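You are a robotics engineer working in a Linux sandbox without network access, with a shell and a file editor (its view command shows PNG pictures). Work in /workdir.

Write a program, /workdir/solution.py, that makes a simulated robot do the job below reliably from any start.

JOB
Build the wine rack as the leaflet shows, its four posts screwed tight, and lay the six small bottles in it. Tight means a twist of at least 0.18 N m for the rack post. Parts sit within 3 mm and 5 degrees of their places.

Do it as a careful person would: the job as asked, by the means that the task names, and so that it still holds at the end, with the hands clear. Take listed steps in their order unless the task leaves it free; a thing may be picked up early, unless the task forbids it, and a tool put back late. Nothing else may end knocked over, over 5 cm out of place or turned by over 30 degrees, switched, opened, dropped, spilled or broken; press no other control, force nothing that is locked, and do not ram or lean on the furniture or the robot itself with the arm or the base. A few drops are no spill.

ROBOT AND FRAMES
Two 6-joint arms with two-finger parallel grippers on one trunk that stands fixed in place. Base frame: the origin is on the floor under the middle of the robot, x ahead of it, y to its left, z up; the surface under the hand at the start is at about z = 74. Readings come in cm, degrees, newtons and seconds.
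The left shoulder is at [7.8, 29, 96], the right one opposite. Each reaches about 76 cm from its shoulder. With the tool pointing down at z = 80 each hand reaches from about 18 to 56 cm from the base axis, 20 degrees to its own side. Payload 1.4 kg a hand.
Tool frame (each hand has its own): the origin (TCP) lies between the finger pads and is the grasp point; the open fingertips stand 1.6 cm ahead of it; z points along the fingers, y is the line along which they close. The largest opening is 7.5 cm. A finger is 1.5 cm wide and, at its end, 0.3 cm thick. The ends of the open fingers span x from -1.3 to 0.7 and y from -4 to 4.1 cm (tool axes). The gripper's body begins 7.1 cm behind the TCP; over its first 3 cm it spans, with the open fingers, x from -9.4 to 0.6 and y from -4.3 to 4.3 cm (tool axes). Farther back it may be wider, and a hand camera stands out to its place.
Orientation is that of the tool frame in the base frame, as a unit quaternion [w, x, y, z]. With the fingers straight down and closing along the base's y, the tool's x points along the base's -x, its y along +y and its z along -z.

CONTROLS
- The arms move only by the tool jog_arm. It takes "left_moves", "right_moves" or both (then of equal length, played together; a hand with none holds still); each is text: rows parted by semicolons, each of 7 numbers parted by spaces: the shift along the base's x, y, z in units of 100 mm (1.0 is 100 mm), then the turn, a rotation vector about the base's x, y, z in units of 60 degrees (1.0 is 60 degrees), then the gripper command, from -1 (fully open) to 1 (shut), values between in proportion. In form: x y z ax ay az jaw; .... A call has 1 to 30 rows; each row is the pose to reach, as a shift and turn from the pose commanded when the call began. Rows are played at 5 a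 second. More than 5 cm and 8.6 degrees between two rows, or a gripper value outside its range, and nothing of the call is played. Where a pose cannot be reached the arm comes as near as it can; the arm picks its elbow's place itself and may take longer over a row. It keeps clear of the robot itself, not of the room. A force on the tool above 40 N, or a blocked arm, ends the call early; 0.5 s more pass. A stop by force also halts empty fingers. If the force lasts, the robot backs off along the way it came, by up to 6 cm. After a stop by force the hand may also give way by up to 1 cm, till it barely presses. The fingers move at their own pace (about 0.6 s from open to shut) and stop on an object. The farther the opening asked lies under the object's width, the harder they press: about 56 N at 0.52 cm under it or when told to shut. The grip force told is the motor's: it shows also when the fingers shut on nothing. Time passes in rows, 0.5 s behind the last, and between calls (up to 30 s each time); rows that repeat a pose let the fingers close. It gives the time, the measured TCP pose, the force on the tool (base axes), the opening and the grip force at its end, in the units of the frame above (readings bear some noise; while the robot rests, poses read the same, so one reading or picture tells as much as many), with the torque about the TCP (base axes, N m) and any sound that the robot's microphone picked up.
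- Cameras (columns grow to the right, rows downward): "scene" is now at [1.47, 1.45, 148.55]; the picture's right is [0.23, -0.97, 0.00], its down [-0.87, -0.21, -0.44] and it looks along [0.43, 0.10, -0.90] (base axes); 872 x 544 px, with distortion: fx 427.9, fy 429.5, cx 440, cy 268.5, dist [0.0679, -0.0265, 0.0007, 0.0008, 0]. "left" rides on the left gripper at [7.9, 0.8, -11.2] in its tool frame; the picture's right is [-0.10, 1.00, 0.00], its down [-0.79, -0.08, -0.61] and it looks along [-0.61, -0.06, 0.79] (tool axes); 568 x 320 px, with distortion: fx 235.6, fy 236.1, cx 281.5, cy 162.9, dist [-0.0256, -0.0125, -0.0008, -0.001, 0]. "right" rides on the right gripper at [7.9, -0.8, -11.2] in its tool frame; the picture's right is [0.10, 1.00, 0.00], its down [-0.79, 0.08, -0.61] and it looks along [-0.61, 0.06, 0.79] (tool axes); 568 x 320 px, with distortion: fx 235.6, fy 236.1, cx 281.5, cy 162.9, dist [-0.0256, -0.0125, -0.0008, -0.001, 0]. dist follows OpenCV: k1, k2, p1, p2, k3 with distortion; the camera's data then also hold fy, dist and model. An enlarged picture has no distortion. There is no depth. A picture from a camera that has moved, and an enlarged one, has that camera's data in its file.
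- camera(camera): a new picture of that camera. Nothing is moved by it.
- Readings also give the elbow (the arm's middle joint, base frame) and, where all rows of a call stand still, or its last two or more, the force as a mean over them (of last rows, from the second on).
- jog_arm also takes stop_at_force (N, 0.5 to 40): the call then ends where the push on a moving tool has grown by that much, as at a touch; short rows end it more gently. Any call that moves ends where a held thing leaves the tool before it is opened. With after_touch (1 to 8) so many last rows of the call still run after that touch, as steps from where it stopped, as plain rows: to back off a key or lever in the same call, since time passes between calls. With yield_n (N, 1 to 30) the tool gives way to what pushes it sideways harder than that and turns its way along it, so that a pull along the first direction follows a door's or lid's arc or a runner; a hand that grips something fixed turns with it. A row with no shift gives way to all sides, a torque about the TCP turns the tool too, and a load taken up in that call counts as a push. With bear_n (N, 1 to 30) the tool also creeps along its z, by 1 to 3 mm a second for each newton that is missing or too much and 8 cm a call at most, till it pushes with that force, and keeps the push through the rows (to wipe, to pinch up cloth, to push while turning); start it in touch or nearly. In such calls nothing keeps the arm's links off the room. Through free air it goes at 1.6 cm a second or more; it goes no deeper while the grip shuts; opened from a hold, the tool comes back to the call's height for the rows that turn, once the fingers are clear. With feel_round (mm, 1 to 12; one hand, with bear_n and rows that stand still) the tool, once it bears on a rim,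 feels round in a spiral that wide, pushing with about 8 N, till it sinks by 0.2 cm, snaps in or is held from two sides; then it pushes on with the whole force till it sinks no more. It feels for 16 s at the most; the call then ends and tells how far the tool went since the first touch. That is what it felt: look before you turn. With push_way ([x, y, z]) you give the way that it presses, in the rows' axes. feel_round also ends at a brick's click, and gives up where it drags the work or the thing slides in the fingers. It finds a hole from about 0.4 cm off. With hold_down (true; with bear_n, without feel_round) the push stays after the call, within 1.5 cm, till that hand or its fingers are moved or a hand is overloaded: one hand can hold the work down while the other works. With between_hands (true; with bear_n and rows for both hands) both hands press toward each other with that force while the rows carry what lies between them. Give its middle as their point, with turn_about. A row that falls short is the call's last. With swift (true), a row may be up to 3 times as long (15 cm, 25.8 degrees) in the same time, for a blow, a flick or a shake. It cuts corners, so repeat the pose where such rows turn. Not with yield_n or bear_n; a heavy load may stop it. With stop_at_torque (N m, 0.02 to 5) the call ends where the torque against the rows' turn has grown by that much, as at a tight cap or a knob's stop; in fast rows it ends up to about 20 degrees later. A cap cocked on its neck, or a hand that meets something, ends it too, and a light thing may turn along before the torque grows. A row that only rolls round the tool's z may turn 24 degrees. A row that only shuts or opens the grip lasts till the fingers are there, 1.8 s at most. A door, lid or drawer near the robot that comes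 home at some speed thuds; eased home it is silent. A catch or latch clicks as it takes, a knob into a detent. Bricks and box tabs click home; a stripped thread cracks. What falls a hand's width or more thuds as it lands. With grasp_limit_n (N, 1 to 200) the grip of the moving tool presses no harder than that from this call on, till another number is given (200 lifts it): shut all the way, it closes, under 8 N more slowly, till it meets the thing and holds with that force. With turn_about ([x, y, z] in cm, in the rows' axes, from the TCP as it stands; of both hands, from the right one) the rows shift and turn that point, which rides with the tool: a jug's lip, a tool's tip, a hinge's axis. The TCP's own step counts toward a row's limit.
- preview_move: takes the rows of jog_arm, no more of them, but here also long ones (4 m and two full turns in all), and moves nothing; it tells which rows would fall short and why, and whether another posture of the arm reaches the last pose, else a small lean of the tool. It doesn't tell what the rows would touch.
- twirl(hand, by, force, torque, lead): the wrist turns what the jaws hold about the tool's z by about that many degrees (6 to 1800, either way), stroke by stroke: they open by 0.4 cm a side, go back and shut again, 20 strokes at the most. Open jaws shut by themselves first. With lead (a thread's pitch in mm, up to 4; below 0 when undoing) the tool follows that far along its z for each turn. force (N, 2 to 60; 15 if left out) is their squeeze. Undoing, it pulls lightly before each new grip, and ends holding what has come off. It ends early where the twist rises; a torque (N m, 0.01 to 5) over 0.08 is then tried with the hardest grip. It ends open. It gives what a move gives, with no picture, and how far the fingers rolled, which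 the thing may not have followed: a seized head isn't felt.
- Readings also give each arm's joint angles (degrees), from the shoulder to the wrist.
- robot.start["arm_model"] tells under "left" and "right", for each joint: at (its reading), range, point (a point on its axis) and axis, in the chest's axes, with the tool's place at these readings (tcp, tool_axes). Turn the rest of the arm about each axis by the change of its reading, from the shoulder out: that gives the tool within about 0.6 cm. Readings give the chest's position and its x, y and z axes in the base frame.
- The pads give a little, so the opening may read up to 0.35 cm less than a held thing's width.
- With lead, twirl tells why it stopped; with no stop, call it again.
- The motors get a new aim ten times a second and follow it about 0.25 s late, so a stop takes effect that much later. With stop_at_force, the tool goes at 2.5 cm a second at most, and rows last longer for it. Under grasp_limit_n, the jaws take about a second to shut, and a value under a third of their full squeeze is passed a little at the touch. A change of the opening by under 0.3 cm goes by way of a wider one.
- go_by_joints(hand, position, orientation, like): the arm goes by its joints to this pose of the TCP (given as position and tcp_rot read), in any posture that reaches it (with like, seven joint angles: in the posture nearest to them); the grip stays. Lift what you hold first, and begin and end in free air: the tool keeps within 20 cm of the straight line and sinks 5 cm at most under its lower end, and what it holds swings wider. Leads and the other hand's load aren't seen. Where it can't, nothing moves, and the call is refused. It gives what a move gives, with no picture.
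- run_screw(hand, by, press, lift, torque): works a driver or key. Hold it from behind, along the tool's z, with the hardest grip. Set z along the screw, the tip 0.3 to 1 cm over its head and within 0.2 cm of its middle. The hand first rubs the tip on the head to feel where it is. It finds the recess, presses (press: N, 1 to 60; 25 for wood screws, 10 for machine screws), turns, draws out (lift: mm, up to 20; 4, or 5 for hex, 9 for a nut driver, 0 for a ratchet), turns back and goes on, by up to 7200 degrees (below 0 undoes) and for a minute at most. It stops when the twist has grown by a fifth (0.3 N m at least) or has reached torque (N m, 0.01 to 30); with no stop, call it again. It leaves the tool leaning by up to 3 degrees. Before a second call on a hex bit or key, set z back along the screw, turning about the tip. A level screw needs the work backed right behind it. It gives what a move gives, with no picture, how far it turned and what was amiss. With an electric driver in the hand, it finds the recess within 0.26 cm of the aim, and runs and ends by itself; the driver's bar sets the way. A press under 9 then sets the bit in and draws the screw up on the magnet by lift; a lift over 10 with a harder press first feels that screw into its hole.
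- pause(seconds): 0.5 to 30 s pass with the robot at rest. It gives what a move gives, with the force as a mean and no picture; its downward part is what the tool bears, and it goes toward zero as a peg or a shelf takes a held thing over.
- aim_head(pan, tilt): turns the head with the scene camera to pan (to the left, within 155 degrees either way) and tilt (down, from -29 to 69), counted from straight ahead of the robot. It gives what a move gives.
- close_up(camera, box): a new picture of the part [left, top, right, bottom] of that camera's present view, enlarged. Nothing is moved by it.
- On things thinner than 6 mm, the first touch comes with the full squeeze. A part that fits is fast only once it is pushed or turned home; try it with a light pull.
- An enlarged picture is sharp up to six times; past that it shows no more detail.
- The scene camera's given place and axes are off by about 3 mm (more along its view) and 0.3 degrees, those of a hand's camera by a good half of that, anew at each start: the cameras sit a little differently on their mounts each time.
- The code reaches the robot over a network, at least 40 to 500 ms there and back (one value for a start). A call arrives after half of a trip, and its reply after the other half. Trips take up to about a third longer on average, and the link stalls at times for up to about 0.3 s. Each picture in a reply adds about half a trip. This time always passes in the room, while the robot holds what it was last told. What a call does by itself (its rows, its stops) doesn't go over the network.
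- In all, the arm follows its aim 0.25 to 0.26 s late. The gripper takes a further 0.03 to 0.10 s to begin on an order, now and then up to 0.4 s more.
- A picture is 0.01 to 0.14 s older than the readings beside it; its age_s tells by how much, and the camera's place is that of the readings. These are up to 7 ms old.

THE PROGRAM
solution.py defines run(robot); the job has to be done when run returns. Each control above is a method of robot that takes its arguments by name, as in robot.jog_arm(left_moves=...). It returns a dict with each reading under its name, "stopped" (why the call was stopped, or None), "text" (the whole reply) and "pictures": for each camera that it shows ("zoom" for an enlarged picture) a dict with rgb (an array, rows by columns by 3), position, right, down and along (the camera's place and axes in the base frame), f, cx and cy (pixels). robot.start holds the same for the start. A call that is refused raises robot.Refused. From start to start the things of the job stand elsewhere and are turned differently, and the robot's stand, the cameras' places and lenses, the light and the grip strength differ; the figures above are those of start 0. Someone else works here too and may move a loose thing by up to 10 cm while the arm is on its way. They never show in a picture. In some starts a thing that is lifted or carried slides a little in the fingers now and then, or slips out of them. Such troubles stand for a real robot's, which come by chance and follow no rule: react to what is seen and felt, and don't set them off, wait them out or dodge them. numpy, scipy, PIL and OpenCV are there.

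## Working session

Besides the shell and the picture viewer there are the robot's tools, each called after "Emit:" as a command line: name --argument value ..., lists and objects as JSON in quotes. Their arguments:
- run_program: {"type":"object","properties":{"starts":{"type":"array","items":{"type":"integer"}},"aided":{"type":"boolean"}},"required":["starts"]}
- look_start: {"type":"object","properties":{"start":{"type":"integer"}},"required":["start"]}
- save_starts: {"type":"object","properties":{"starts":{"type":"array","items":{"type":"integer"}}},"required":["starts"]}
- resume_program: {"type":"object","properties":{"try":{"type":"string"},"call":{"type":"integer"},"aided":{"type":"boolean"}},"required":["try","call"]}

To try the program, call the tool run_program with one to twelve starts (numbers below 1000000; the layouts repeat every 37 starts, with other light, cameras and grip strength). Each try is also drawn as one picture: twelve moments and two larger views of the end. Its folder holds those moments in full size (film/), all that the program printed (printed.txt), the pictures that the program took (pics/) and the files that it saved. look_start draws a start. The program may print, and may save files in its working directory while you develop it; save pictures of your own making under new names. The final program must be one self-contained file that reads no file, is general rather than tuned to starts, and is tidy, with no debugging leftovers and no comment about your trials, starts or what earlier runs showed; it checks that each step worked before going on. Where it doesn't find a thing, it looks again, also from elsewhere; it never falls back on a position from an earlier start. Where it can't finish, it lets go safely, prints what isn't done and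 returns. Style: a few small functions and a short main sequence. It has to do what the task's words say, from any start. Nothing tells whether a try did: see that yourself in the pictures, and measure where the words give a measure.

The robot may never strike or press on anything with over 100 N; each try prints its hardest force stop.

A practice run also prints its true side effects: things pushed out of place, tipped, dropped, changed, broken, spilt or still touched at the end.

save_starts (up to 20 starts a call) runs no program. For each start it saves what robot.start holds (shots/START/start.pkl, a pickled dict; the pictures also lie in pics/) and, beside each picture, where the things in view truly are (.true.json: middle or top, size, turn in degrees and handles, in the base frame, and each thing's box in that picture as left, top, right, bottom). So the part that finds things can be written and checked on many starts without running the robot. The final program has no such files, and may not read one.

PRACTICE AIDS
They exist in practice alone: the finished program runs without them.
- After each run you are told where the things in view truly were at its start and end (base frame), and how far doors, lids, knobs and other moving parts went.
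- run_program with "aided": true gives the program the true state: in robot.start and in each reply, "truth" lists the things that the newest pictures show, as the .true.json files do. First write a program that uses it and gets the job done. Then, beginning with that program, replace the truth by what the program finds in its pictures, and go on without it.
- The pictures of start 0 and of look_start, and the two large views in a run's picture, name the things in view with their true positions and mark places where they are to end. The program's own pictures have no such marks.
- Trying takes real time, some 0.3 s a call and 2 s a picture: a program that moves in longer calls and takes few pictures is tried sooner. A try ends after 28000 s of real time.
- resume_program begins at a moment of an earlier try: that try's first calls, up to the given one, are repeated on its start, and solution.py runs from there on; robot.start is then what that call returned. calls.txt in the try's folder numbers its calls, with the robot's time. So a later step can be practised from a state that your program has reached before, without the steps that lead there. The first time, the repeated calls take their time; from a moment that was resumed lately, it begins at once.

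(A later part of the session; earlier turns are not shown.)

```bash
cd /workdir; cat src/i_base.py src/j_job.py; cat dev/lab.py dev/hooks.py dev/stub.py; cat dev/sum.sh dev/lg.sh dev/bot.sh dev/show.py dev/ed.py
```

```text
# ---------------------------------------------------------------- dragging the base to where both arms reach it

GYRATION = 10.0
RIM = np.r_[grid(np.linspace(-15.5, 15.5, 7), (-7.8, 7.8), 0.5), grid((-15.5, 15.5), (-2.6, 2.6), 0.5)]


def dragged(T, stud, ways, steps):
    """The poses that the base passes through while one stud is moved, again and again, by each of the ways."""
    poses = [np.tile(T, (len(ways), 1, 1))]
    for _ in range(steps):
        r = poses[-1][:, :3, :3] @ stud
        spin = np.cross(r, ways)[:, 2] / (GYRATION ** 2 + stud @ stud)
        at = poses[-1][:, :3, 3] + r
        poses.append(shift(*(at + ways).T) @ turn('z', np.degrees(spin)) @ shift(*-at.T) @ poses[-1])
    return np.stack(poses[1:], 1)


def base_is_placed(cell):
    """Whether the base is near enough to the building site; the more drags have been made, the less is asked."""
    offset = inv(building_site(cell)) @ cell.base.T
    return np.abs(offset[[0, 1, 1], [3, 3, 0]] / [6, 4, 0.18]).max() < 1 + max(0, cell.drags - 8) / 4


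def drags(cell):
    """All drags (stud, shift, poses passed), those that bring the base nearest to the building site first."""
    site, ways, found = building_site(cell), ring((0, 0, 0), 1, 24)[0], []
    for stud in STUDS:
        poses = dragged(cell.base.T, stud, ways, 16)
        rim = apply(poses, RIM)
        far = np.min([((rim - apply(site @ S, RIM)) ** 2).sum(-1).mean(-1) for S in BASE.symmetries], 0) ** 0.5
        for thing in cell.all(BOARD, LEAFLET):
            def depth(P):
                return (thing.kind.size[:2] / 2 + 0.3 - np.abs(apply(inv(thing.T), P)[..., :2])).min(-1).max(-1).clip(0)
            crush = depth(rim) if thing.kind is BOARD else (1.5 - thing.dist(rim).min(-1)).clip(0)
            far += 6 * np.maximum.accumulate((crush - crush[:, 0].min()).clip(0), 1)
        found += [(far[k, n] + 0.08 * n, stud, ways[k] * (n + 1), poses[k, :n + 1]) for k, n in enumerate(1 + far[:, 1:].argmin(1))]
    return [drag[1:] for drag in sorted(found, key=lambda drag: drag[0])]


def drag_step(cell, stud, way, poses):
    """How to make this drag, or None if no arm can."""
    thing, steps = Thing(STUD, cell.base.T @ shift(*stud)), []
    rest = copy.copy(cell)
    rest.things = [t for t in cell.things if t is not cell.base]
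    for arm, grasp in itertools.product(cell.arms, GRASPS[STUD]):
        ways = [judge(rest, arm, thing, shift(*way * part) @ thing.T, grasp) for part in (0, 0.5, 1.1)]
        costs = np.max([costs for costs, _ in ways], 0) + grasp.cost
        source, k = thing.T @ STUD.symmetries[costs.argmin()], costs.argmin()
        steps.append(Step(costs.min(), arm, thing, grasp, source, shift(*way) @ source, False, [t for _, blockers in ways for t in blockers[k]]))
    step = min(steps, key=lambda step: step.cost)
    swept = apply(poses, BASE.balls[:, :3])
    step.blockers.extend(t for t in cell.loose() if t.dist(swept).min() < 1.8 and t.dist(swept).min() < t.dist(cell.base.balls[0]).min() + 0.3)
    return step if step.cost < np.inf else None


def haul(arm, way):
    """Moves the tool by this level shift, aiming beyond it as far as the soft arm gives. Tells how far it went."""
    start, beyond = arm.T, 0.7
    with contextlib.suppress(Trouble):
        for _ in range(3):
            arm.glide(shift(*way + beyond * unit(way)) @ start, 0.7, free=False)
            lack = norm(way) - (arm.T - start)[:3, 3] @ unit(way)
            if lack < 1.5:
                break
            beyond += min(lack, 2.5)
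    return (arm.T - start)[:3, 3] * [1, 1, 0]


def drag_base(cell):
    """Makes one drag by a stud; or, if things are in its way, takes one of them aside."""
    for stud, way, poses in drags(cell)[:40]:
        step = drag_step(cell, stud, way, poses)
        if step and step.blockers:
            return perform(cell, step)
        if step:
            break
    else:
        raise Trouble('the base is out of reach')
    reach_for(cell, step, cell.rack)
    shut(step.arm, step.grasp, 25)
    cell.drags += 1
    cell.base.T = dragged(cell.base.T, stud, haul(step.arm, way)[None] / 16, 16)[0, -1]
    let_go(step.arm, 2.5)
    if cell.track([cell.close_up(cell.rack, 30)], cell.rack, sliding(1.2, 7))[0] < 0.6:
        raise Trouble('the base is not where it should be')


# ---------------------------------------------------------------- the job

def rail_slots(z):
    return [(BOTTLE_RAIL, [shift(0, 5.5, z)]), (NECK_RAIL, [shift(0, -5.5, z)])]


def bottle_slots(z):
    return [(BOTTLE, [shift(x, BOTTLE_SHIFT, z + BOTTLE_AXIS) @ turn('x', 90) for x in (-7.5, 0, 7.5)])]


UPPER = SLAB + TAB + POST_BODY
LEAFLET_STEPS = {'the lower rails': rail_slots(SLAB),
                 'the posts': [(POST, [shift(x, y, SLAB + TAB) for x, y, _ in STUDS])],
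                 'the lower bottles': bottle_slots(SLAB),
                 'the upper rails': rail_slots(UPPER),
                 'the cross ties': [(TIE, [shift(x, 0, UPPER + TAB) @ turn('z', 90) for x in (-13.5, 13.5)])],
                 'the upper bottles': bottle_slots(UPPER)}


def empty_slots(cell, kind, slots):
    built = [apply(inv(cell.base.T), t.middle) for t in cell.rack if t.kind is kind]
    return [slot for slot in slots if all(norm(apply(slot, kind.middle) - middle) > 2 for middle in built)]


def to_do(cell):
    """The steps of the leaflet that are not done, each with a kind of thing and the slots still empty for it."""
    steps = [(name, kind, empty_slots(cell, kind, slots)) for name, groups in LEAFLET_STEPS.items() for kind, slots in groups]
    return [(name, kind, slots) for name, kind, slots in steps if slots or kind is POST and cell.slack]


def work(cell):
    """Does the next thing that has to be done."""
    if len(cell.rack) == 1:
        if not base_is_placed(cell):
            return drag_base(cell)
        cell.base.T = cell.base.T @ BASE.symmetries[int(cell.base.T[0, 1] < 0)]
    if cell.slack:
        return tighten_again(cell, cell.slack[0])
    _, kind, slots = to_do(cell)[0]
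    if not cell.loose([kind]):
        raise Trouble(f'no {kind.name} was found')
    perform(cell, best_step(cell, cell.loose([kind]), cell.base.T @ np.array(slots)))


def inspect(cell):
    """Looks at the finished rack from the head, with the arms out of the way."""
    for arm in cell.arms:
        cell.park(arm)
    picture = cell.close_up(cell.rack, 20)
    if cell.track([picture], cell.rack, sliding(0.5, 1.5))[0] < 0.5 or weed(cell, picture, cell.rack[1:]):
        raise Trouble('a part has left its place')


def free_hand(cell, arm, urgent):
    """Leaves the hand empty and clear of everything."""
    if arm.held and arm.width < EMPTY:
        cell.things.remove(arm.held)
        arm.held = None
    if arm.held and urgent:
        leave_here(cell, arm)
    elif arm.held:
        if cell.clearance(arm, arm.q) < 2:
            arm.withdraw(shift(z=LIFT) @ arm.T)
        put_away(cell, arm)
    elif not arm.parked and cell.clearance(arm, arm.q) < 1.5:
        let_go(arm)


def persist(cell):
    """Works till all is done. After a trouble, everything is put down and looked for anew."""
    troubles, built = [], 0
    for _ in range(150):
        try:
            if troubles and troubles[-1]:
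                for arm in cell.arms:
                    free_hand(cell, arm, troubles[-4:] == [True] * 4)
                survey(cell)
            if not to_do(cell):
                return inspect(cell)
            cell.wary = not any(troubles[-1:])
            work(cell)
            troubles.append(False)
        except (Trouble, ValueError) as trouble:
            print(f'trouble: {trouble}')
            troubles.append(True)
        if len(cell.rack) - len(cell.slack) > built:
            troubles, built = troubles[-1:], len(cell.rack) - len(cell.slack)
        if sum(troubles) > 10:
            return


def clear_away(cell):
    for arm, urgent in itertools.product(cell.arms, (False, True)):
        try:
            free_hand(cell, arm, urgent)
            cell.park(arm)
        except Trouble as trouble:
            print(f'trouble: {trouble}')


def run(robot):
    cell = Cell(robot)
    try:
        get_ready(cell)
    except Trouble as trouble:
        return print(f'{trouble}; nothing is done')
    persist(cell)
    clear_away(cell)
    left = dict.fromkeys(name for name, _, _ in to_do(cell))
    print(f'not done: {", ".join(left)}' if left else 'done')
"""development support: the library plus logging, picture dumps and snapshots (none of it goes into the final program)"""
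import os
for _k in ('OMP_NUM_THREADS','OPENBLAS_NUM_THREADS'): os.environ[_k]='1'
import glob,pickle,time,copy,traceback,sys
for _f in sorted(glob.glob('/workdir/src/[a-z]_*.py')): exec(compile(open(_f).read(),_f,'exec'))
cv2.setNumThreads(0)
np.set_printoptions(precision=2,suppress=True,linewidth=200)
KINDS={'slate base':BASE,'cross tie':TIE,'rack post':POST,'small merlot bottle':BOTTLE,'neck rail':NECK_RAIL,'bottle rail':BOTTLE_RAIL}
ALLKINDS={k.name:k for k in ALL_KINDS}
CELL=[];_log=[]
def log(*a):
    if not _log: _log.append(open('log.txt','w',buffering=1))
    print(f"{CELL[0].link.now['t']:7.1f}" if CELL else '',*a,file=_log[0])
def from_truth(truth):
    return [Thing(KINDS[t['name']],shift(*t['centre'][:2],t['foot_top_z'][0])@turn('z',t['yaw'])) for t in truth if t['tilt']<45]
def overlay(pic,things,k=1.5):
    im=cv2.resize(pic.rgb[...,::-1],None,fx=k,fy=k,interpolation=cv2.INTER_CUBIC)
    for c in cv2.findContours(pic.hidden,cv2.RETR_LIST,cv2.CHAIN_APPROX_NONE)[0]: cv2.polylines(im,[(c*k).astype(np.int32)],True,(255,128,0),1)
    for t in things:
        for p in (pic.project(t.T,*t.edges(pic.eye,things))[1]+.5)*k-.5: cv2.circle(im,tuple(np.round(p*8).astype(int)),7,(0,255,0),-1,cv2.LINE_AA,3)
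    return im
def pack(things): return [(t.kind.name,t.T) for t in things]
def unpack(L): return [Thing(ALLKINDS[k],T) for k,T in L]
_n=[0]
def dump(pic,things,tag):
    """stores the picture and the model for later drawing (show.py)"""
    _n[0]+=1;os.makedirs('d',exist_ok=True)
    pickle.dump((cv2.imencode('.jpg',pic.rgb,[1,95])[1],pic.T,pic.f,pic.centre,np.packbits(pic.hidden),pack(things)),open(f'd/{_n[0]:03d}_{tag}.pkl','wb'));return _n[0]
def undump(f):
    j,T,fo,c,h,L=pickle.load(open(f,'rb'));p=Picture(cv2.imdecode(j,1),T,fo,c);p.hidden=np.unpackbits(h)[:p.hidden.size].reshape(p.hidden.shape);return p,unpack(L)
def tw(A,B): return between(A,B)/TWIST_UNITS
def nm(t): return f'{t.kind.name}({t.middle[0]:.0f},{t.middle[1]:.0f},{t.middle[2]:.1f})' if t else 'table'
def snapshot(c):
    ix=lambda t:c.things.index(t) if t in c.things else None
    return copy.deepcopy(dict(things=pack(c.things),rack=[ix(t) for t in c.rack],slack=[ix(t) for t in c.slack],drags=c.drags,head_fix=c.head_fix,head=c.head and (c.head.T,c.head.f,c.head.centre),lens=c.lens,
        arms=[{**{k:v for k,v in a.__dict__.items() if k not in('link','held')},'held':ix(a.held)} for a in c.arms]))
def revive(robot,s):
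    class R: start={**robot.start,'pictures':{'scene':{'dist':s['lens']}}}
    c=Cell(R);c.link.robot=robot;c.things=unpack(s['things']);c.rack=[c.things[i] for i in s['rack']];c.slack=[c.things[i] for i in s.get('slack',[])];c.drags=s.get('drags',0);c.head_fix=s['head_fix'];c.head=Picture(np.zeros((544,872,3),np.uint8),*s['head'])
    for a,d in zip(c.arms,s['arms']): a.__dict__.update(copy.deepcopy(d));a.held=None if d['held'] is None else c.things[d['held']]
    return c
def states(folder):
    out=[];f=open(f'/workdir/runs/{folder}/states.pkl','rb')
    try:
        while 1: out.append(pickle.load(f))
    except Exception: return out
def restore(robot,folder):
    t,s,now=min(states(folder),key=lambda e:abs(e[0]-robot.start['t']));print('restored',t,robot.start['t']);return revive(robot,s)
def offline(folder,t=1e9):
    t,s,now=min(states(folder),key=lambda e:abs(e[0]-t))
    class R: start=now
    return revive(R,s)
def keep():
    c=CELL[0];pickle.dump((c.link.now['t'],snapshot(c),{k:v for k,v in c.link.now.items() if k not in('pictures','arm_model','text')}),open('states.pkl','ab'))
_call=Link.__call__;NCALL=[0]
def _logged(self,control,**kw):
    keep();NCALL[0]+=1
    r=_call(self,control,**kw)
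    odd=[l for l in r['text'].split('\n') if l and not l.startswith(('t:','left_','right_','chest','head','truth')) and 'joints allow' not in l]
    if odd and control not in('close_up','camera'): log('   >>',NCALL[0],control,odd)
    return r
Link.__call__=_logged
_init=Cell.__init__
def _made(self,robot): _init(self,robot);CELL[:]=[self]
Cell.__init__=_made
def wrap(owner,name):
    def deco(f):
        old=owner[name] if isinstance(owner,dict) else getattr(owner,name)
        new=lambda *a,**k:f(old,*a,**k)
        owner.__setitem__(name,new) if isinstance(owner,dict) else setattr(owner,name,new)
    return deco
G=globals()
@wrap(Cell,'look')
def _(old,c,arm,*a,**k):
    T=arm.T;p,ok=old(c,arm,*a,**k);s=support([p],[t for t in c.things if t is not arm.held and norm(t.middle-T[:3,3])<45],c.things)
    log(' look',arm.name[0],dump(p,c.things,'look'),'ok' if ok else 'FAILED','moved',tw(T,arm.T),'off',arm.offset,arm.errors[12:],f'sup {s[0]:.2f} {s[1]}');return p,ok
@wrap(Cell,'track')
def _(old,c,p,things,*a,**k):
    T=things[0].T;r=old(c,p,things,*a,**k);log('  track',*[dump(x,c.things,'track') for x in p],nm(things[0]),len(things),tw(T,things[0].T),f'{r[0]:.2f} {r[1]:.0f}');return r
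@wrap(G,'find')
def _(old,p,known,kinds,*a):
    n=len(known);t=time.process_time();old(p,known,kinds,*a)
    if kinds: log(' find',dump(p,known,'find'),f'{time.process_time()-t:.1f}s',[f'{nm(t)} {support([p],[t],known)[0]:.2f}' for t in known[n:]],'lacking',[k.name for k in ALL_KINDS if sum(t.kind is k for t in known)<k.count])
@wrap(Arm,'follow')
def _(old,arm,path,*a,**k):
    old(arm,path,*a,**k);T=shift(*arm.errors[12:])@forward(arm.side,path[-1]);log('   move',arm.name[0],len(path),arm.T[:3,3],'err',tw(T,arm.T),'dq',arm.q-path[-1],'sag',arm.sag,'lag',arm.lag)
@wrap(Arm,'resync')
def _(old,arm): log('   resync',arm.name,arm.aim-arm.reading);old(arm)
if os.path.exists('/workdir/dev/hooks.py'): exec(compile(open('/workdir/dev/hooks.py').read(),'hooks','exec'))
def callers():
    f=sys._getframe(1);L=[]
    while f and len(L)<7: L.append(f.f_code.co_name);f=f.f_back
    return L
def truth_of(c,t):
    L=[r for r in c.link.now.get('truth',[]) if KINDS.get(r['name']) is t.kind]
    if not L: return ''
    r=min(L,key=lambda r:norm(t.middle-r['centre']));return f"true-model {np.array(r['centre'])-t.middle} yaw {r['yaw']} tilt {r['tilt']}"
def sname(s): return f"{s.arm.name[0]} {nm(s.thing)} g{[g is s.grasp for g in GRASPS[s.thing.kind]].index(True)} cost {s.cost:.1f} -> {s.goal[:3,3]} {'FINAL' if s.final else ''} {[nm(b) for b in s.blockers]}"
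@wrap(G,'pick')
def _(old,c,s):
    log('PICK',f'call {NCALL[0]}',sname(s),truth_of(c,s.thing));old(c,s);log(' picked',s.arm.width,'grip',tw(inv(s.grasp.G),s.arm.grip))
@wrap(G,'perform')
def _(old,c,s):
    if s.blockers: log('BLOCKED',sname(s))
    old(c,s)
@wrap(G,'shut')
def _(old,arm,g,f):
    try: old(arm,g,f)
    finally: log('  shut',arm.width)
@wrap(G,'survey')
def _(old,c): log('SURVEY',f'call {NCALL[0]}');old(c)
@wrap(G,'work')
def _(old,c):
    if c.link.now['t']>float(open('/workdir/dev/limit.txt').read()): raise KeyError('time limit')
    try: old(c)
    except ValueError: log('CRASH',traceback.format_exc());raise
@wrap(G,'tighten')
def _(old,c,arm,post,g):
    try: old(c,arm,post,g)
    finally: log('FINISH',nm(post),truth_of(c,post),'| base',truth_of(c,c.base))
@wrap(G,'adjust')
def _(old,ps,ts,others,groups,*a,**k):
    r=old(ps,ts,others,groups,*a,**k);who=callers()[2]
    if who=='tighten': log(' post seen',r[0]/TWIST_UNITS,support(ps,ts,others),[dump(p,others+ts,'post') for p in ps])
    if who=='two_views': log('  views',r[0]/np.tile(TWIST_UNITS,2))
    return r
@wrap(G,'haul')
def _(old,arm,way):
    r=old(arm,way);log('  haul',way,r,CELL[0].link.now[arm.name+'_contact_force']);return r
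@wrap(Fitting,'hover')
def _(old,f,*a):
    n=NCALL[0];old(f,*a);log(' hover',NCALL[0]-n,f.miss.ravel())
@wrap(G,'drag_base')
def _(old,c):
    log('DRAG',f'call {NCALL[0]}',c.base.middle,heading(c.base.T[:3,0]).round(1),truth_of(c,c.base));old(c)
@wrap(G,'weed')
def _(old,c,p,*a):
    r=old(c,p,*a)
    if r: log(' WEEDED',[nm(t) for t in r])
    return r
@wrap(Fitting,'watch')
def _(old,f,*a):
    old(f,*a);log(' watch miss',f.miss.ravel(),truth_of(f.cell,f.thing),'| base',truth_of(f.cell,f.cell.base))
@wrap(Fitting,'finish')
def _(old,f):
    try: old(f)
    finally: log('FINISH',nm(f.thing),'miss',f.miss.ravel(),truth_of(f.cell,f.thing),'| base',truth_of(f.cell,f.cell.base))
@wrap(Arm,'wiggle')
def _(old,arm,T,size,*a):
    old(arm,T,size,*a);log('  wiggle',size,tw(T,arm.T),CELL[0].link.now[arm.name+'_contact_force'])
@wrap(Arm,'play')
def _(old,arm,aims,*a,**k):
    q=arm.q;r=old(arm,aims,*a,**k)
    if 'stop_at_torque' in k or len(aims)==3 and 'withstands' in callers():
        log('  stroke' if k else '  trial',(r or '')[11:50],'J6',q[5].round(1),arm.q[5].round(1),'z',arm.T[2,3].round(2),'w',arm.width,arm.torque,CELL[0].link.now[arm.name+'_contact_force'],truth_of(CELL[0],CELL[0].slack[0])[-20:].replace('yaw','Y'))
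    return r
_tinit=Trouble.__init__
def _t(self,*a): Exception.__init__(self,*a);log('TROUBLE',f'call {NCALL[0]}',*a)
Trouble.__init__=_t
@wrap(G,'clear_away')
def _(old,c):
    old(c)
    p=c.close_up(c.rack,20);log('ENDVIEW',dump(p,c.things,'end'),c.track([p],c.rack,sliding(.5,1.5)),[f"{t.kind.name[:6]} %.2f %.2f"%refine(p,Thing(t.kind,t.T),[o for o in c.things if o is not t],spread(.3,[.5,.5,2])) for t in c.rack[1:]])
import sys;sys.path.insert(0,'/workdir/dev')
import lab,time,traceback
def run(robot):
    t0=time.time()
    try: lab.run(robot)
    except Exception: print(traceback.format_exc());lab.log(traceback.format_exc())
    lab.keep();print(round(time.time()-t0),'s real',round(time.process_time()),'s cpu')
#!/bin/bash
# sum.sh run start : one line for each carry
grep -E "PICK|DRAG|wiggle|watch|hover|FINISH|TROUBLE|CRASH|WEEDED|stroke|trial" /workdir/runs/$1_start$2/log.txt | sed -E 's/\[ +/[/g; s/ +\]/]/g; s/  +/ /g' | awk '
/PICK/{printf "\n%d c%s %s %s %s %s: ", $1,$4,$5,$6,$7,$8; h=0} /DRAG/{printf "\n%d DRAG ",$1} /wiggle/{printf "w "; h=1} /hover/{printf "h%s ",$3; h=1}
/watch/{ if(h) printf "(%.2f %.2f %.1f|%.2f %.1f) ", substr($4,2),$5,$6,$8,$9; if ($6<1.9 && h) h=1; else h=0} /FINISH/{printf "FIN "} /WEEDED/{printf "WEEDED "} /CRASH/{printf "CRASH "} / stroke /{printf ($3=="J6")?"s":"S"} 
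/TROUBLE/{$1=$2=$3="";printf "\n   TR%s ",substr($0,1,90)}' | sed -E 's/0\././g' | cut -c1-${W:-400}; echo
#!/bin/bash
# lg.sh run start from to [pattern to drop]
awk -v a=$3 -v b=$4 '$1+0>=a && $1+0<=b' /workdir/runs/$1_start$2/log.txt | grep -Ev "${5:-^$}" | sed -E 's/ sag .*//; s/\[ +/[/g; s/ +\]/]/g; s/  +/ /g; s/ off \[.*\] sup/ sup/; s/yaw [-0-9.]+ tilt/tilt/g' | cut -c1-${W:-190}
#!/bin/bash
# bot.sh run start kind: each watch and finish of one kind: estimated miss, and true-model relative to the base's
python3 - "$@" <<'P'
import sys,re,numpy as np
np.set_printoptions(precision=2,suppress=True)
run,start,kind=sys.argv[1:4];on=False
def arr(s): return np.array(s.split(),float)
def f(a): return ' '.join(f'{v:.2f}'.replace('0.','.') for v in a)
for l in open(f'/workdir/runs/{run}_start{start}/log.txt'):
    if 'PICK' in l:
        on=f' {kind}(' in l and 'FINAL' in l
        if on: print('\n'+' '.join(l.split()[:1]+l.split()[3:7]),end=': ')
    elif on and ('watch' in l or 'FINISH' in l):
        a=[arr(x) for x in re.findall(r'\[([-0-9. e]+)\]',l)]
        if len(a)==3 and (a[0][2]<1 or 'FINISH' in l): print('FIN' if 'FINISH' in l else '',f'({f(a[0][:3])}|{f(a[0][5:])} T {f(a[1]-a[2])})',end='')
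    elif on and 'TROUBLE' in l: print(' TR',' '.join(l.split()[4:9]),end='')
print()
P
"""show.py run n n ... : overlays of dumped pictures into t.png"""
import sys,os;os.chdir('/workdir/dev')
from lab import *
ims=[];run=None
for a in sys.argv[1:]:
    if not a.isdigit(): run=glob.glob('/workdir/runs/'+a.replace(':','_start'))[0];continue
    p,th=undump(glob.glob(f'{run}/d/{int(a):03d}_*')[0]);w=int(os.environ.get('W',780));im=overlay(p,th if not os.environ.get('RAW') else [],w/p.size[0])
    cv2.putText(im,f'{run[14:]} {a}',(6,18),0,.55,(0,255,255),2);ims.append(im)
n=max(1,1600//w);h=max(i.shape[0] for i in ims);ims=[cv2.copyMakeBorder(i,0,h-i.shape[0],0,w-i.shape[1],0) for i in ims]
n=min(n,len(ims));ims+=[0*ims[0]]*(-len(ims)%n)
cv2.imwrite('t.png',np.vstack([np.hstack(ims[i:i+n]) for i in range(0,len(ims),n)]))
def sub(f,a,b,n=1):
    f='/workdir/'+(f if '/' in f else 'src/'+f);s=open(f).read();assert s.count(a)>=1,(f,a)
    if n: assert s.count(a)==n,(f,a,s.count(a))
    open(f,'w').write(s.replace(a,b))
```

```bash
cd /workdir; dev/sum.sh 025 52 | tail -32; dev/lg.sh 025 52 1060 1140 "move|resync" | head -60
```

```text
121 c67 l neck rail(35,17,76.7) g0: h7 (-.13 .04 1.7|-.14 1.9) (.05 .02 -.1|.13 .1) FIN 
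166 c104 r post(27,-16,79.0) g0 cost: h11 (.03 -.03 .6|-.01 .6) ssssssSFIN 
342 c186 r post(35,-34,79.8) g0 cost: h15 (-.17 -.13 1.0|-.08 1.0) (-.08 .13 3.2|.12 3.2) h7 (-.05 -.01 .3|.03 .3) ssssssSFIN 
518 c279 l post(49,37,79.8) g0 cost: h7 (-.06 -.10 .5|-.21 .5) sssssssFIN 
685 c355 l post(21,9,79.0) g1 cost: 
717 c377 l post(24,13,78.7) g0 cost: h11 (.07 .08 1.1|.01 1.1) (.09 -.08 3.1|-.06 3.1) h7 (.13 .16 1.0|.13 1.0) (-.08 -.16 3.1|-.08 3.1) h11 (.00 .25 1.0|.18 1.0) (-.09 .02 3.1|.04 3.1) h11 (.19 .18 1.0|.12 1.0) (.02 -.21 3.1|-.13 3.1) h11 (.12 .03 1.1|-.01 1.1) (-.01 -.09 2.9|-.08 2.9) h7 (.09 .07 1.1|.06 1.1) (-.03 -.12 3.0|-.04 3.0) h7 (-.15 .21 1.1|.14 1.1) (-.07 .14 3.3|.10 3.3) h7 (.16 .00 1
1004 c585 l bottle(33,36,84.0) g4 cost: h7 (-.08 .02 .0|.02 -.0) FIN 
1052 c619 l bottle(29,50,83.2) g2 cost: h7 (.04 .19 -.1|.19 -.0) (-.74 -.58 1.1|-.57 1.6) h7 (.09 .21 -.1|.21 -.1) (-.38 -.29 2.0|-.28 2.2) h7 (.18 .30 -.0|.30 -.1) (-.06 -.34 2.0|-.34 2.1) h7 (.13 .12 -.1|.12 -.1) 
   TR   685 the bottle does not sit in its place FIN 
1154 c693 l bottle(45,50,83.3) g2 cost: h7 (-.05 .12 .0|.12 .0) FIN 
1210 c728 r bottle(28,-53,83.2) g2 cost: h15 
   TR   765 the base is not where it was 
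   TR   776 the bottle is not where it was WEEDED 
1317 c786 r bottle(51,-33,84.0) g2 cost: h15 
   TR   819 the base is not where it was WEEDED 
1428 c841 r bottle(41,-37,84.3) g4 cost: h15 (-.92 2.19 4.2|2.25 5.5) 
   TR   880 the base is not where it was WEEDED 
1625 c924 r bottle(36,-63,76.5) g4 cost: 
   TR   929 the bottle is not where it was WEEDED 
1743 c965 r bottle(36,-63,76.5) g2 cost: 
   TR   970 the bottle is not where it was WEEDED 
1860 c1005 r bottle(35,-63,76.5) g2 cost: 
   TR   1010 the bottle is not where it was WEEDED 
1978 c1046 r bottle(35,-63,76.5) g2 cost: 
   TR   1051 the bottle is not where it was WEEDED 
2096 c1087 r bottle(35,-63,76.5) g2 cost: 
   TR   1092 the bottle is not where it was WEEDED 
2124 c1101 r bottle(21,-35,84.0) g2 cost: 
   TR   1120 the bottle does not sit in the fingers as it should WEEDED 
2285 c1161 l bottle(38,8,84.2) g2 cost: 
   TR   1171 the bottle is not where it was 

 1063.9 track 333 bottle(29,50,83.2) 1 [-0.06 -0.03 -0.06 -0.05 0.06 -0.] 0.75 87
 1066.5 track 335 bottle(29,50,83.1) 1 [-0.06 0.1 -0.08 0.02 0.05 -0.] 0.73 78
 1069.2 track 337 bottle(29,50,83.1) 1 [-0.01 0.02 -0.04 -0.01 0.02 0.] 0.69 77
 1074.8 shut 4.76
 1077.0 track 338 bottle(29,50,87.7) 1 [-0.21 -0.01 0.3 1.14 -0.3 1.17] 0.95 56
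 1077.0 picked 4.76 grip [0.25 -0.21 -0.29 0.75 0.65 -1.33]
 1084.4 track 340 base(40,-2,76.1) 8 [0. 0.01 0. -0. 0. -0.06] 0.82 403
 1084.4 views [0.01 0.01 -0.04 -0.21 0.33 -0.01 -0.01 -0.01 -0.04 -0. -0. -0.12]
 1084.4 track 341 342 bottle(38,6,83.8) 1 [-0.06 0.02 -0.09 0.41 0.44 -0.15] 0.73 71
 1084.4 track 343 344 bottle(38,6,83.8) 1 [-0.08 0.02 -0.08 0.06 0.41 -0.11] 0.74 70
 1084.4 track 345 346 bottle(38,6,83.8) 1 [-0.08 0.02 -0.08 0.27 0.42 -0.12] 0.73 70
 1084.4 watch miss [-0.63 -1.45 3.85 -0.64 -1.43 4.63] true-model [-0.37 -0.03 -0.04] tilt 87 | base true-model [-0.54 -0.07 -0.] tilt 0
 1088.1 track 348 base(40,-2,76.1) 8 [-0. 0. 0. 0. 0. -0.03] 0.80 347
 1088.1 views [-0.04 -0.01 -0.02 -0.25 0.39 0.09 -0.03 0.01 0.02 -0.02 -0.02 -0.16]
 1088.1 track 349 350 bottle(39,6,81.5) 1 [-0.02 -0.01 0.11 -0.57 -0.18 0.27] 0.70 74
 1088.1 track 351 352 bottle(39,6,81.5) 1 [-0.02 -0.01 0.11 0.2 -0.14 0.25] 0.70 74
 1088.1 track 353 354 bottle(39,6,81.5) 1 [-0.03 -0.01 0.11 -1.02 -0.21 0.29] 0.70 74
 1088.1 watch miss [-0.52 -0.71 1.77 -0.46 -0.7 2.14] true-model [-0.32 -0.02 0.] tilt 89 | base true-model [-0.54 -0.07 -0.] tilt 0
 1094.3 hover 7 [-0.06 -0.14 0.38 -0.09 -0.14 0.48]
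 1095.7 track 356 base(40,-2,76.1) 8 [-0.02 -0.01 -0. -0. 0. 0.19] 0.70 246
 1095.7 views [-0.02 -0.01 -0.06 -0.16 0.42 0.04 -0.04 0.01 0.07 -0.01 -0.02 -0.05]
 1095.7 track 357 358 bottle(40,5,79.4) 1 [0.08 0.08 -0.12 0.95 0.53 0.15] 0.78 74
 1095.7 track 359 360 bottle(40,5,79.4) 1 [0.07 0.08 -0.12 0.45 0.5 0.16] 0.78 74
 1095.7 track 361 362 bottle(40,5,79.4) 1 [0.07 0.08 -0.12 0.73 0.52 0.15] 0.78 74
 1095.7 watch miss [0.04 0.19 -0.14 0.01 0.19 -0.03] true-model [-0.4 -0.06 0.07] tilt 90 | base true-model [-0.52 -0.06 -0.] tilt 0
 1100.2 track 364 base(40,-2,76.1) 8 [0. 0. 0. -0. 0. -0.04] 0.78 336
 1100.2 views [-0.05 -0.02 -0.03 -0.24 0.41 0.12 -0.03 0.01 0.02 -0.01 -0.02 -0.03]
 1100.2 track 365 366 bottle(39,6,80.9) 1 [0.01 -0.01 0.08 0.03 -0.01 0.04] 0.77 73
 1100.2 track 367 368 bottle(39,6,80.9) 1 [-0.04 -0.01 0.08 0.18 0. 0.04] 0.77 74
 1100.2 track 369 370 bottle(39,6,80.9) 1 [0.01 -0.01 0.08 -0.32 -0.03 0.05] 0.77 73
 1100.2 watch miss [-0.74 -0.58 1.1 -0.62 -0.57 1.58] true-model [-0.4 0. -0.] tilt 88 | base true-model [-0.52 -0.06 -0.] tilt 0
 1106.7 hover 7 [-0.05 -0.1 0.34 -0.05 -0.1 0.4]
 1108.0 track 372 base(40,-2,76.1) 8 [-0.21 -0.1 -0. -0. -0. 0.69] 0.66 235
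 1108.0 views [-0.09 0. 0.04 -0.34 0.19 0.2 -0.04 -0. 0.07 -0.02 -0.01 -0.04]
 1108.0 track 373 374 bottle(40,5,79.4) 1 [-0.18 -0.01 -0.01 -0.16 -0.03 -0.02] 0.64 73
 1108.0 track 375 376 bottle(40,5,79.4) 1 [-0.2 -0.02 -0.01 -0.17 -0.02 -0.02] 0.64 73
 1108.0 track 377 378 bottle(40,5,79.4) 1 [-0.2 -0.01 -0.01 -0.08 -0.02 -0.02] 0.64 73
 1108.0 watch miss [0.09 0.21 -0.12 -0.07 0.21 -0.12] true-model [-0.12 -0.09 0.12] tilt 90 | base true-model [-0.31 0.04 -0.] tilt 0
 1112.6 track 380 base(40,-2,76.1) 8 [0. 0. 0. 0. 0. -0.01] 0.78 345
 1112.6 views [0.04 0.02 -0.03 -0.21 0.12 -0.15 -0.04 -0. 0.06 -0.02 -0.01 -0.05]
 1112.6 track 381 382 bottle(39,6,81.6) 1 [0.16 0.02 0.02 -0.51 -0.16 -0.23] 0.71 73
 1112.6 track 383 384 bottle(39,6,81.6) 1 [0.15 0.02 0.02 -0.8 -0.18 -0.23] 0.73 73
 1112.6 track 385 386 bottle(39,6,81.6) 1 [0.13 0.02 0.01 1.05 0. -0.27] 0.73 73
 1112.6 watch miss [-0.38 -0.29 1.97 -0.24 -0.28 2.21] true-model [-0.01 0.07 -0.02] tilt 89 | base true-model [-0.31 0.04 -0.] tilt 0
 1119.3 hover 7 [0.16 0.05 0.55 0.13 0.05 0.51]
 1120.7 track 388 base(39,-2,76.1) 8 [-0.27 -0.19 -0. -0. 0. 0.72] 0.67 233
 1120.7 views [-0.1 -0.05 0.07 -0.28 -0.08 0.33 -0.11 0.02 0.09 -0. -0.02 0.48]
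 1120.7 track 389 390 bottle(39,5,79.4) 1 [-0.13 -0.03 -0. 0.18 0.12 0.38] 0.87 68
 1120.7 watch miss [0.18 0.3 -0.04 0.01 0.3 -0.09] true-model [0.25 0.18 0.07] tilt 90 | base true-model [-0.04 0.23 -0.] tilt 0
 1125.4 track 392 base(39,-2,76.1) 8 [-0. -0. -0. 0. -0. -0.01] 0.81 353
 1125.4 views [-0. -0. -0. -0.05 -0. -0.03 -0.1 0.04 0.08 0.01 -0.02 0.46]
 1125.4 track 393 394 bottle(39,5,81.6) 1 [0.05 0.03 -0.05 -0.11 0.13 -0.22] 0.72 64
 1125.4 track 395 396 bottle(39,5,81.6) 1 [0.05 0.03 -0.05 0.18 0.16 -0.22] 0.72 64
 1125.4 track 397 398 bottle(39,5,81.6) 1 [0.04 0.03 -0.05 0.03 0.15 -0.22] 0.72 64
 1125.4 watch miss [-0.06 -0.34 1.97 0. -0.34 2.12] true-model [0.4 0.34 0.03] tilt 90 | base true-model [-0.04 0.23 -0.] tilt 0
 1131.3 hover 7 [0.07 0.02 0.49 0.07 0.02 0.49]
 1132.7 track 400 base(39,-2,76.1) 8 [0. 0.01 -0. 0. 0. 0.93] 0.71 237
 1132.7 views [-0.01 -0.02 0.07 -0.18 -0.25 0.02 -0.16 -0.06 0.1 -0.02 -0.02 0.74]
 1132.7 track 401 402 bottle(39,5,79.4) 1 [0.04 0.04 0.07 0.84 0.03 0.01] 0.79 63
 1132.7 track 403 404 bottle(39,5,79.4) 1 [0.03 0.04 0.07 0.22 -0.03 0.01] 0.78 63
```

```bash
cd /workdir; python3 dev/show.py 025:52 355 371 387 399
```

```text
(no output)
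```

View /workdir/dev/t.png

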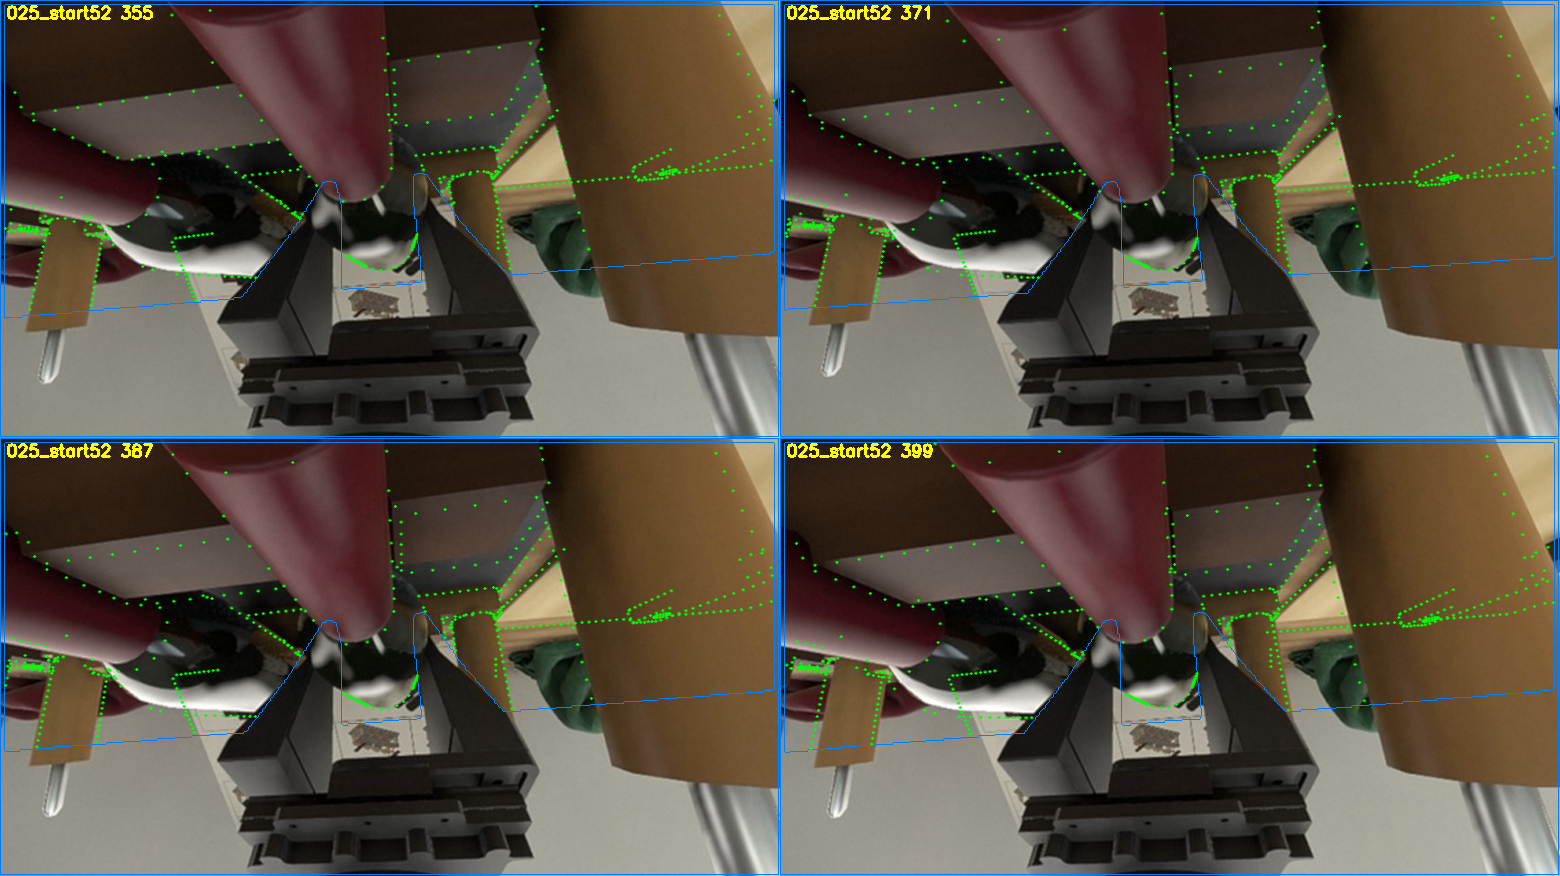

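```bash
cd /workdir; dev/lg.sh 025 52 1132 1153 "resync|views" | head -30; echo; grep -h "FAILED" runs/025_start{52,40,44,48,51,53,45,38,47,54,55}/log.txt | wc -l; for s in 52 40 44 48 51 53 45 38 47 54 55; do echo -n "$s: "; grep "FAILED" runs/025_start$s/log.txt | awk '{printf "%d#%s(%s,%s) ", $1,$4,$(NF-1),$NF}'; echo; done
```

```text
 1132.7 move l 2 [41.11 5.58 79.13] err [-0.04 -0.01 0.11 -0.16 0.04 0.09] dq [0. -0.24 0.03 0.21 -0.08 0.17]
 1132.7 look l 399 FAILED moved [0. 0. 0. 0. 0. 0.] sup 0.20 421
 1132.7 track 400 base(39,-2,76.1) 8 [0. 0.01 -0. 0. 0. 0.93] 0.71 237
 1132.7 track 401 402 bottle(39,5,79.4) 1 [0.04 0.04 0.07 0.84 0.03 0.01] 0.79 63
 1132.7 track 403 404 bottle(39,5,79.4) 1 [0.03 0.04 0.07 0.22 -0.03 0.01] 0.78 63
 1132.7 track 405 406 bottle(39,5,79.4) 1 [0.04 0.04 0.07 0.06 -0.04 0.01] 0.78 63
 1132.7 watch miss [0.13 0.12 -0.12 -0.08 0.12 -0.12] true-model [0.36 0.11 0.12] tilt 90 | base true-model [-0.04 0.22 -0.] tilt 0
 1140.3 move l 8 [37.82 4.14 86.2] err [0.92 -0.75 1.48 -2.01 -3.2 0.62] dq [0.24 -1.26 -0.56 -1.66 1.33 0.28]
 1140.3 look l 407 ok moved [0. -0.29 0.11 0.26 -0.21 0.82] sup 0.63 961
 1140.3 track 408 base(39,-2,76.1) 8 [-0. 0. -0. 0. -0. -0.05] 0.79 500
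 1140.3 track 409 410 bottle(39,5,79.3) 1 [0.3 0.02 -0.19 0.9 0.04 -0.08] 0.68 65
 1140.3 TROUBLE call 685 the bottle does not sit in its place
 1140.3 FINISH bottle(39,5,79.3) miss [0. 0.29 -0.19 -0. 0.29 -0.21] true-model [0.18 0.19 0.2] tilt 90 | base true-model [-0.03 0.22 -0.] tilt 0
 1140.3 SURVEY call 685

27
52: 1095#355(0.48,421) 1108#371(0.32,424) 1120#387(0.24,425) 1132#399(0.20,421) 1286#471(0.15,355) 1382#506(0.15,346) 1499#554(0.16,338) 
40: 1056#328(0.11,566) 1066#330(0.11,610) 1094#332(0.30,1082) 1546#498(0.33,513) 1557#506(0.26,515) 1965#678(0.22,528) 2314#840(0.31,127) 2363#871(0.42,559) 2391#895(0.30,561) 
44: 1564#604(0.30,802) 1576#612(0.29,788) 1707#674(0.41,460) 
48: 1365#399(0.39,493) 
51: 743#228(0.48,167) 1351#370(0.48,670) 1872#615(0.15,426) 
53: 1100#308(0.26,287) 1102#310(0.41,266) 1150#339(0.29,402) 
45: 
38: 
47: 
54: 
55: 1663#522(0.37,118) 
```

```bash
cd /workdir; python3 dev/show.py 025:52 471 025:40 498 678 025:52 407
```

```text
(no output)
```

View /workdir/dev/t.png

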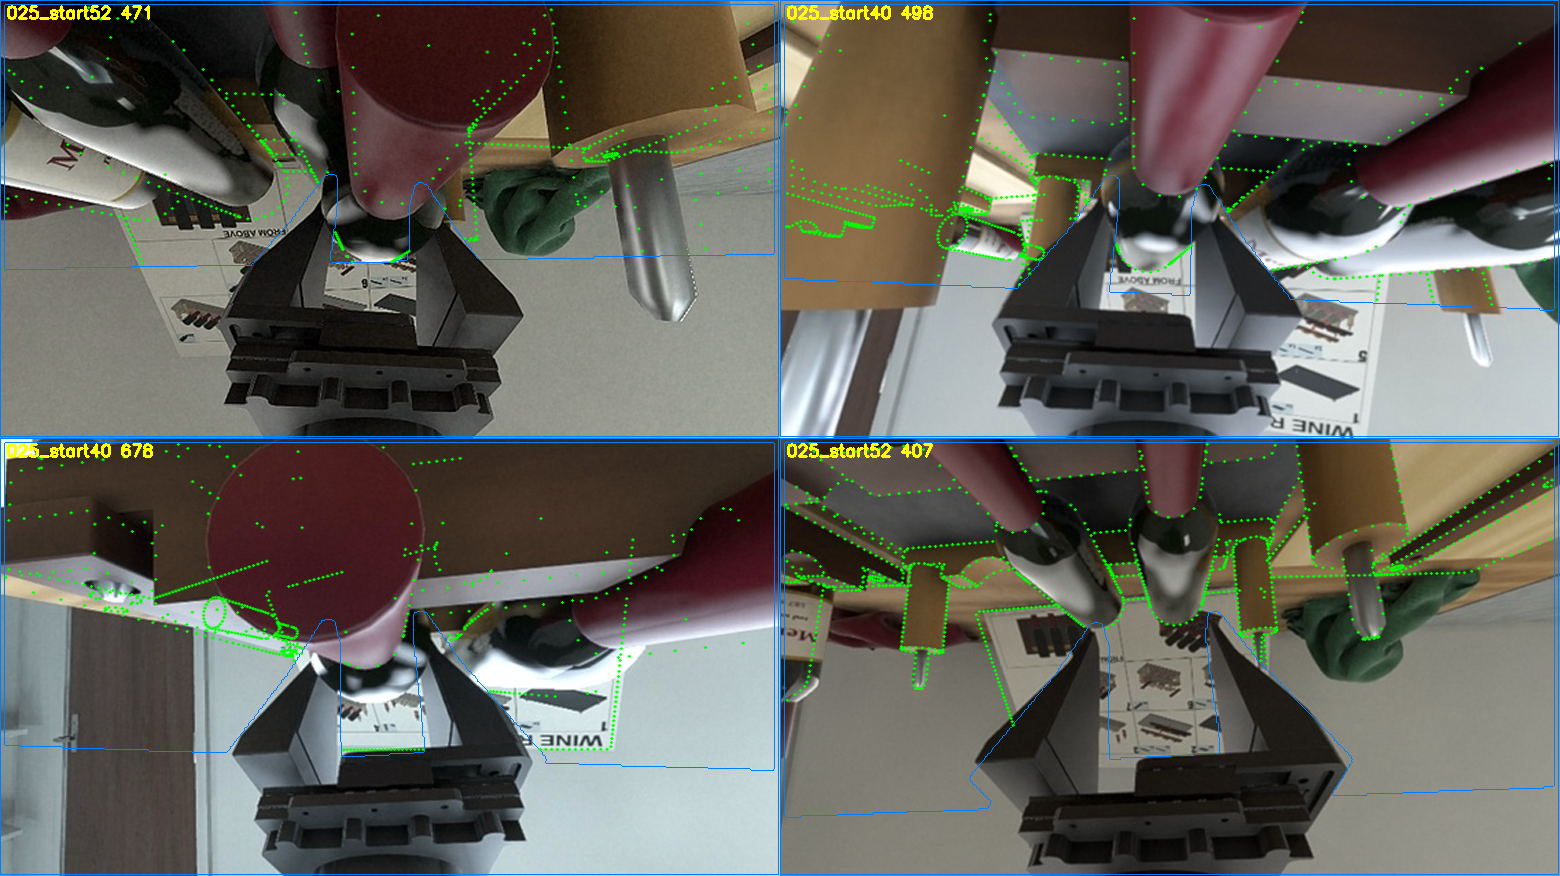

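```bash
cd /workdir; for s in 37 38 40 44 45 47 48 51 52 53 54 55; do echo "$s: $(tail -1 runs/025_start$s/printed.txt) | calls $(wc -l < runs/025_start$s/calls.txt) pics $(grep -c close_up runs/025_start$s/calls.txt) t $(tail -1 runs/025_start$s/log.txt | cut -c1-8)"; done; head -5 runs/025_start47/calls.txt | cut -c1-200; nproc; free -m; df -h /workdir | tail -1; du -sh runs
```

```text
37: 2878 s real 230 s cpu | calls 1225 pics 451 t  1792.4 
38: 3504 s real 218 s cpu | calls 1235 pics 403 t  2235.5 
40: 5512 s real 406 s cpu | calls 1552 pics 642 t  2668.1 
44: 3469 s real 249 s cpu | calls 1235 pics 451 t  1809.6 
45: 3722 s real 298 s cpu | calls 1272 pics 530 t  1956.1 
47: 3615 s real 221 s cpu | calls 1091 pics 399 t  2136.7 
48: 3311 s real 200 s cpu | calls 1126 pics 409 t  1927.1 
51: 6660 s real 364 s cpu | calls 1506 pics 596 t  2423.6 
52: 3808 s real 262 s cpu | calls 1177 pics 447 t  2325.9 
53: 2297 s real 129 s cpu | calls 836 pics 322 t  1271.2 
54: 3509 s real 204 s cpu | calls 1118 pics 422 t  1959.4 
55: 3124 s real 172 s cpu | calls 932 pics 349 t  1720.7 
1 1.0 s go_by_joints
2 6.2 s jog_arm
3 7.4 s go_by_joints
4 13.5 s jog_arm
5 15.1 s aim_head
2
               total        used        free      shared  buff/cache   available
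Mem:            3984         392        3520          13         339        3591
Swap:              0           0           0
/dev/vda        252G  7.8G   74G  10% /
6.2G	runs
```

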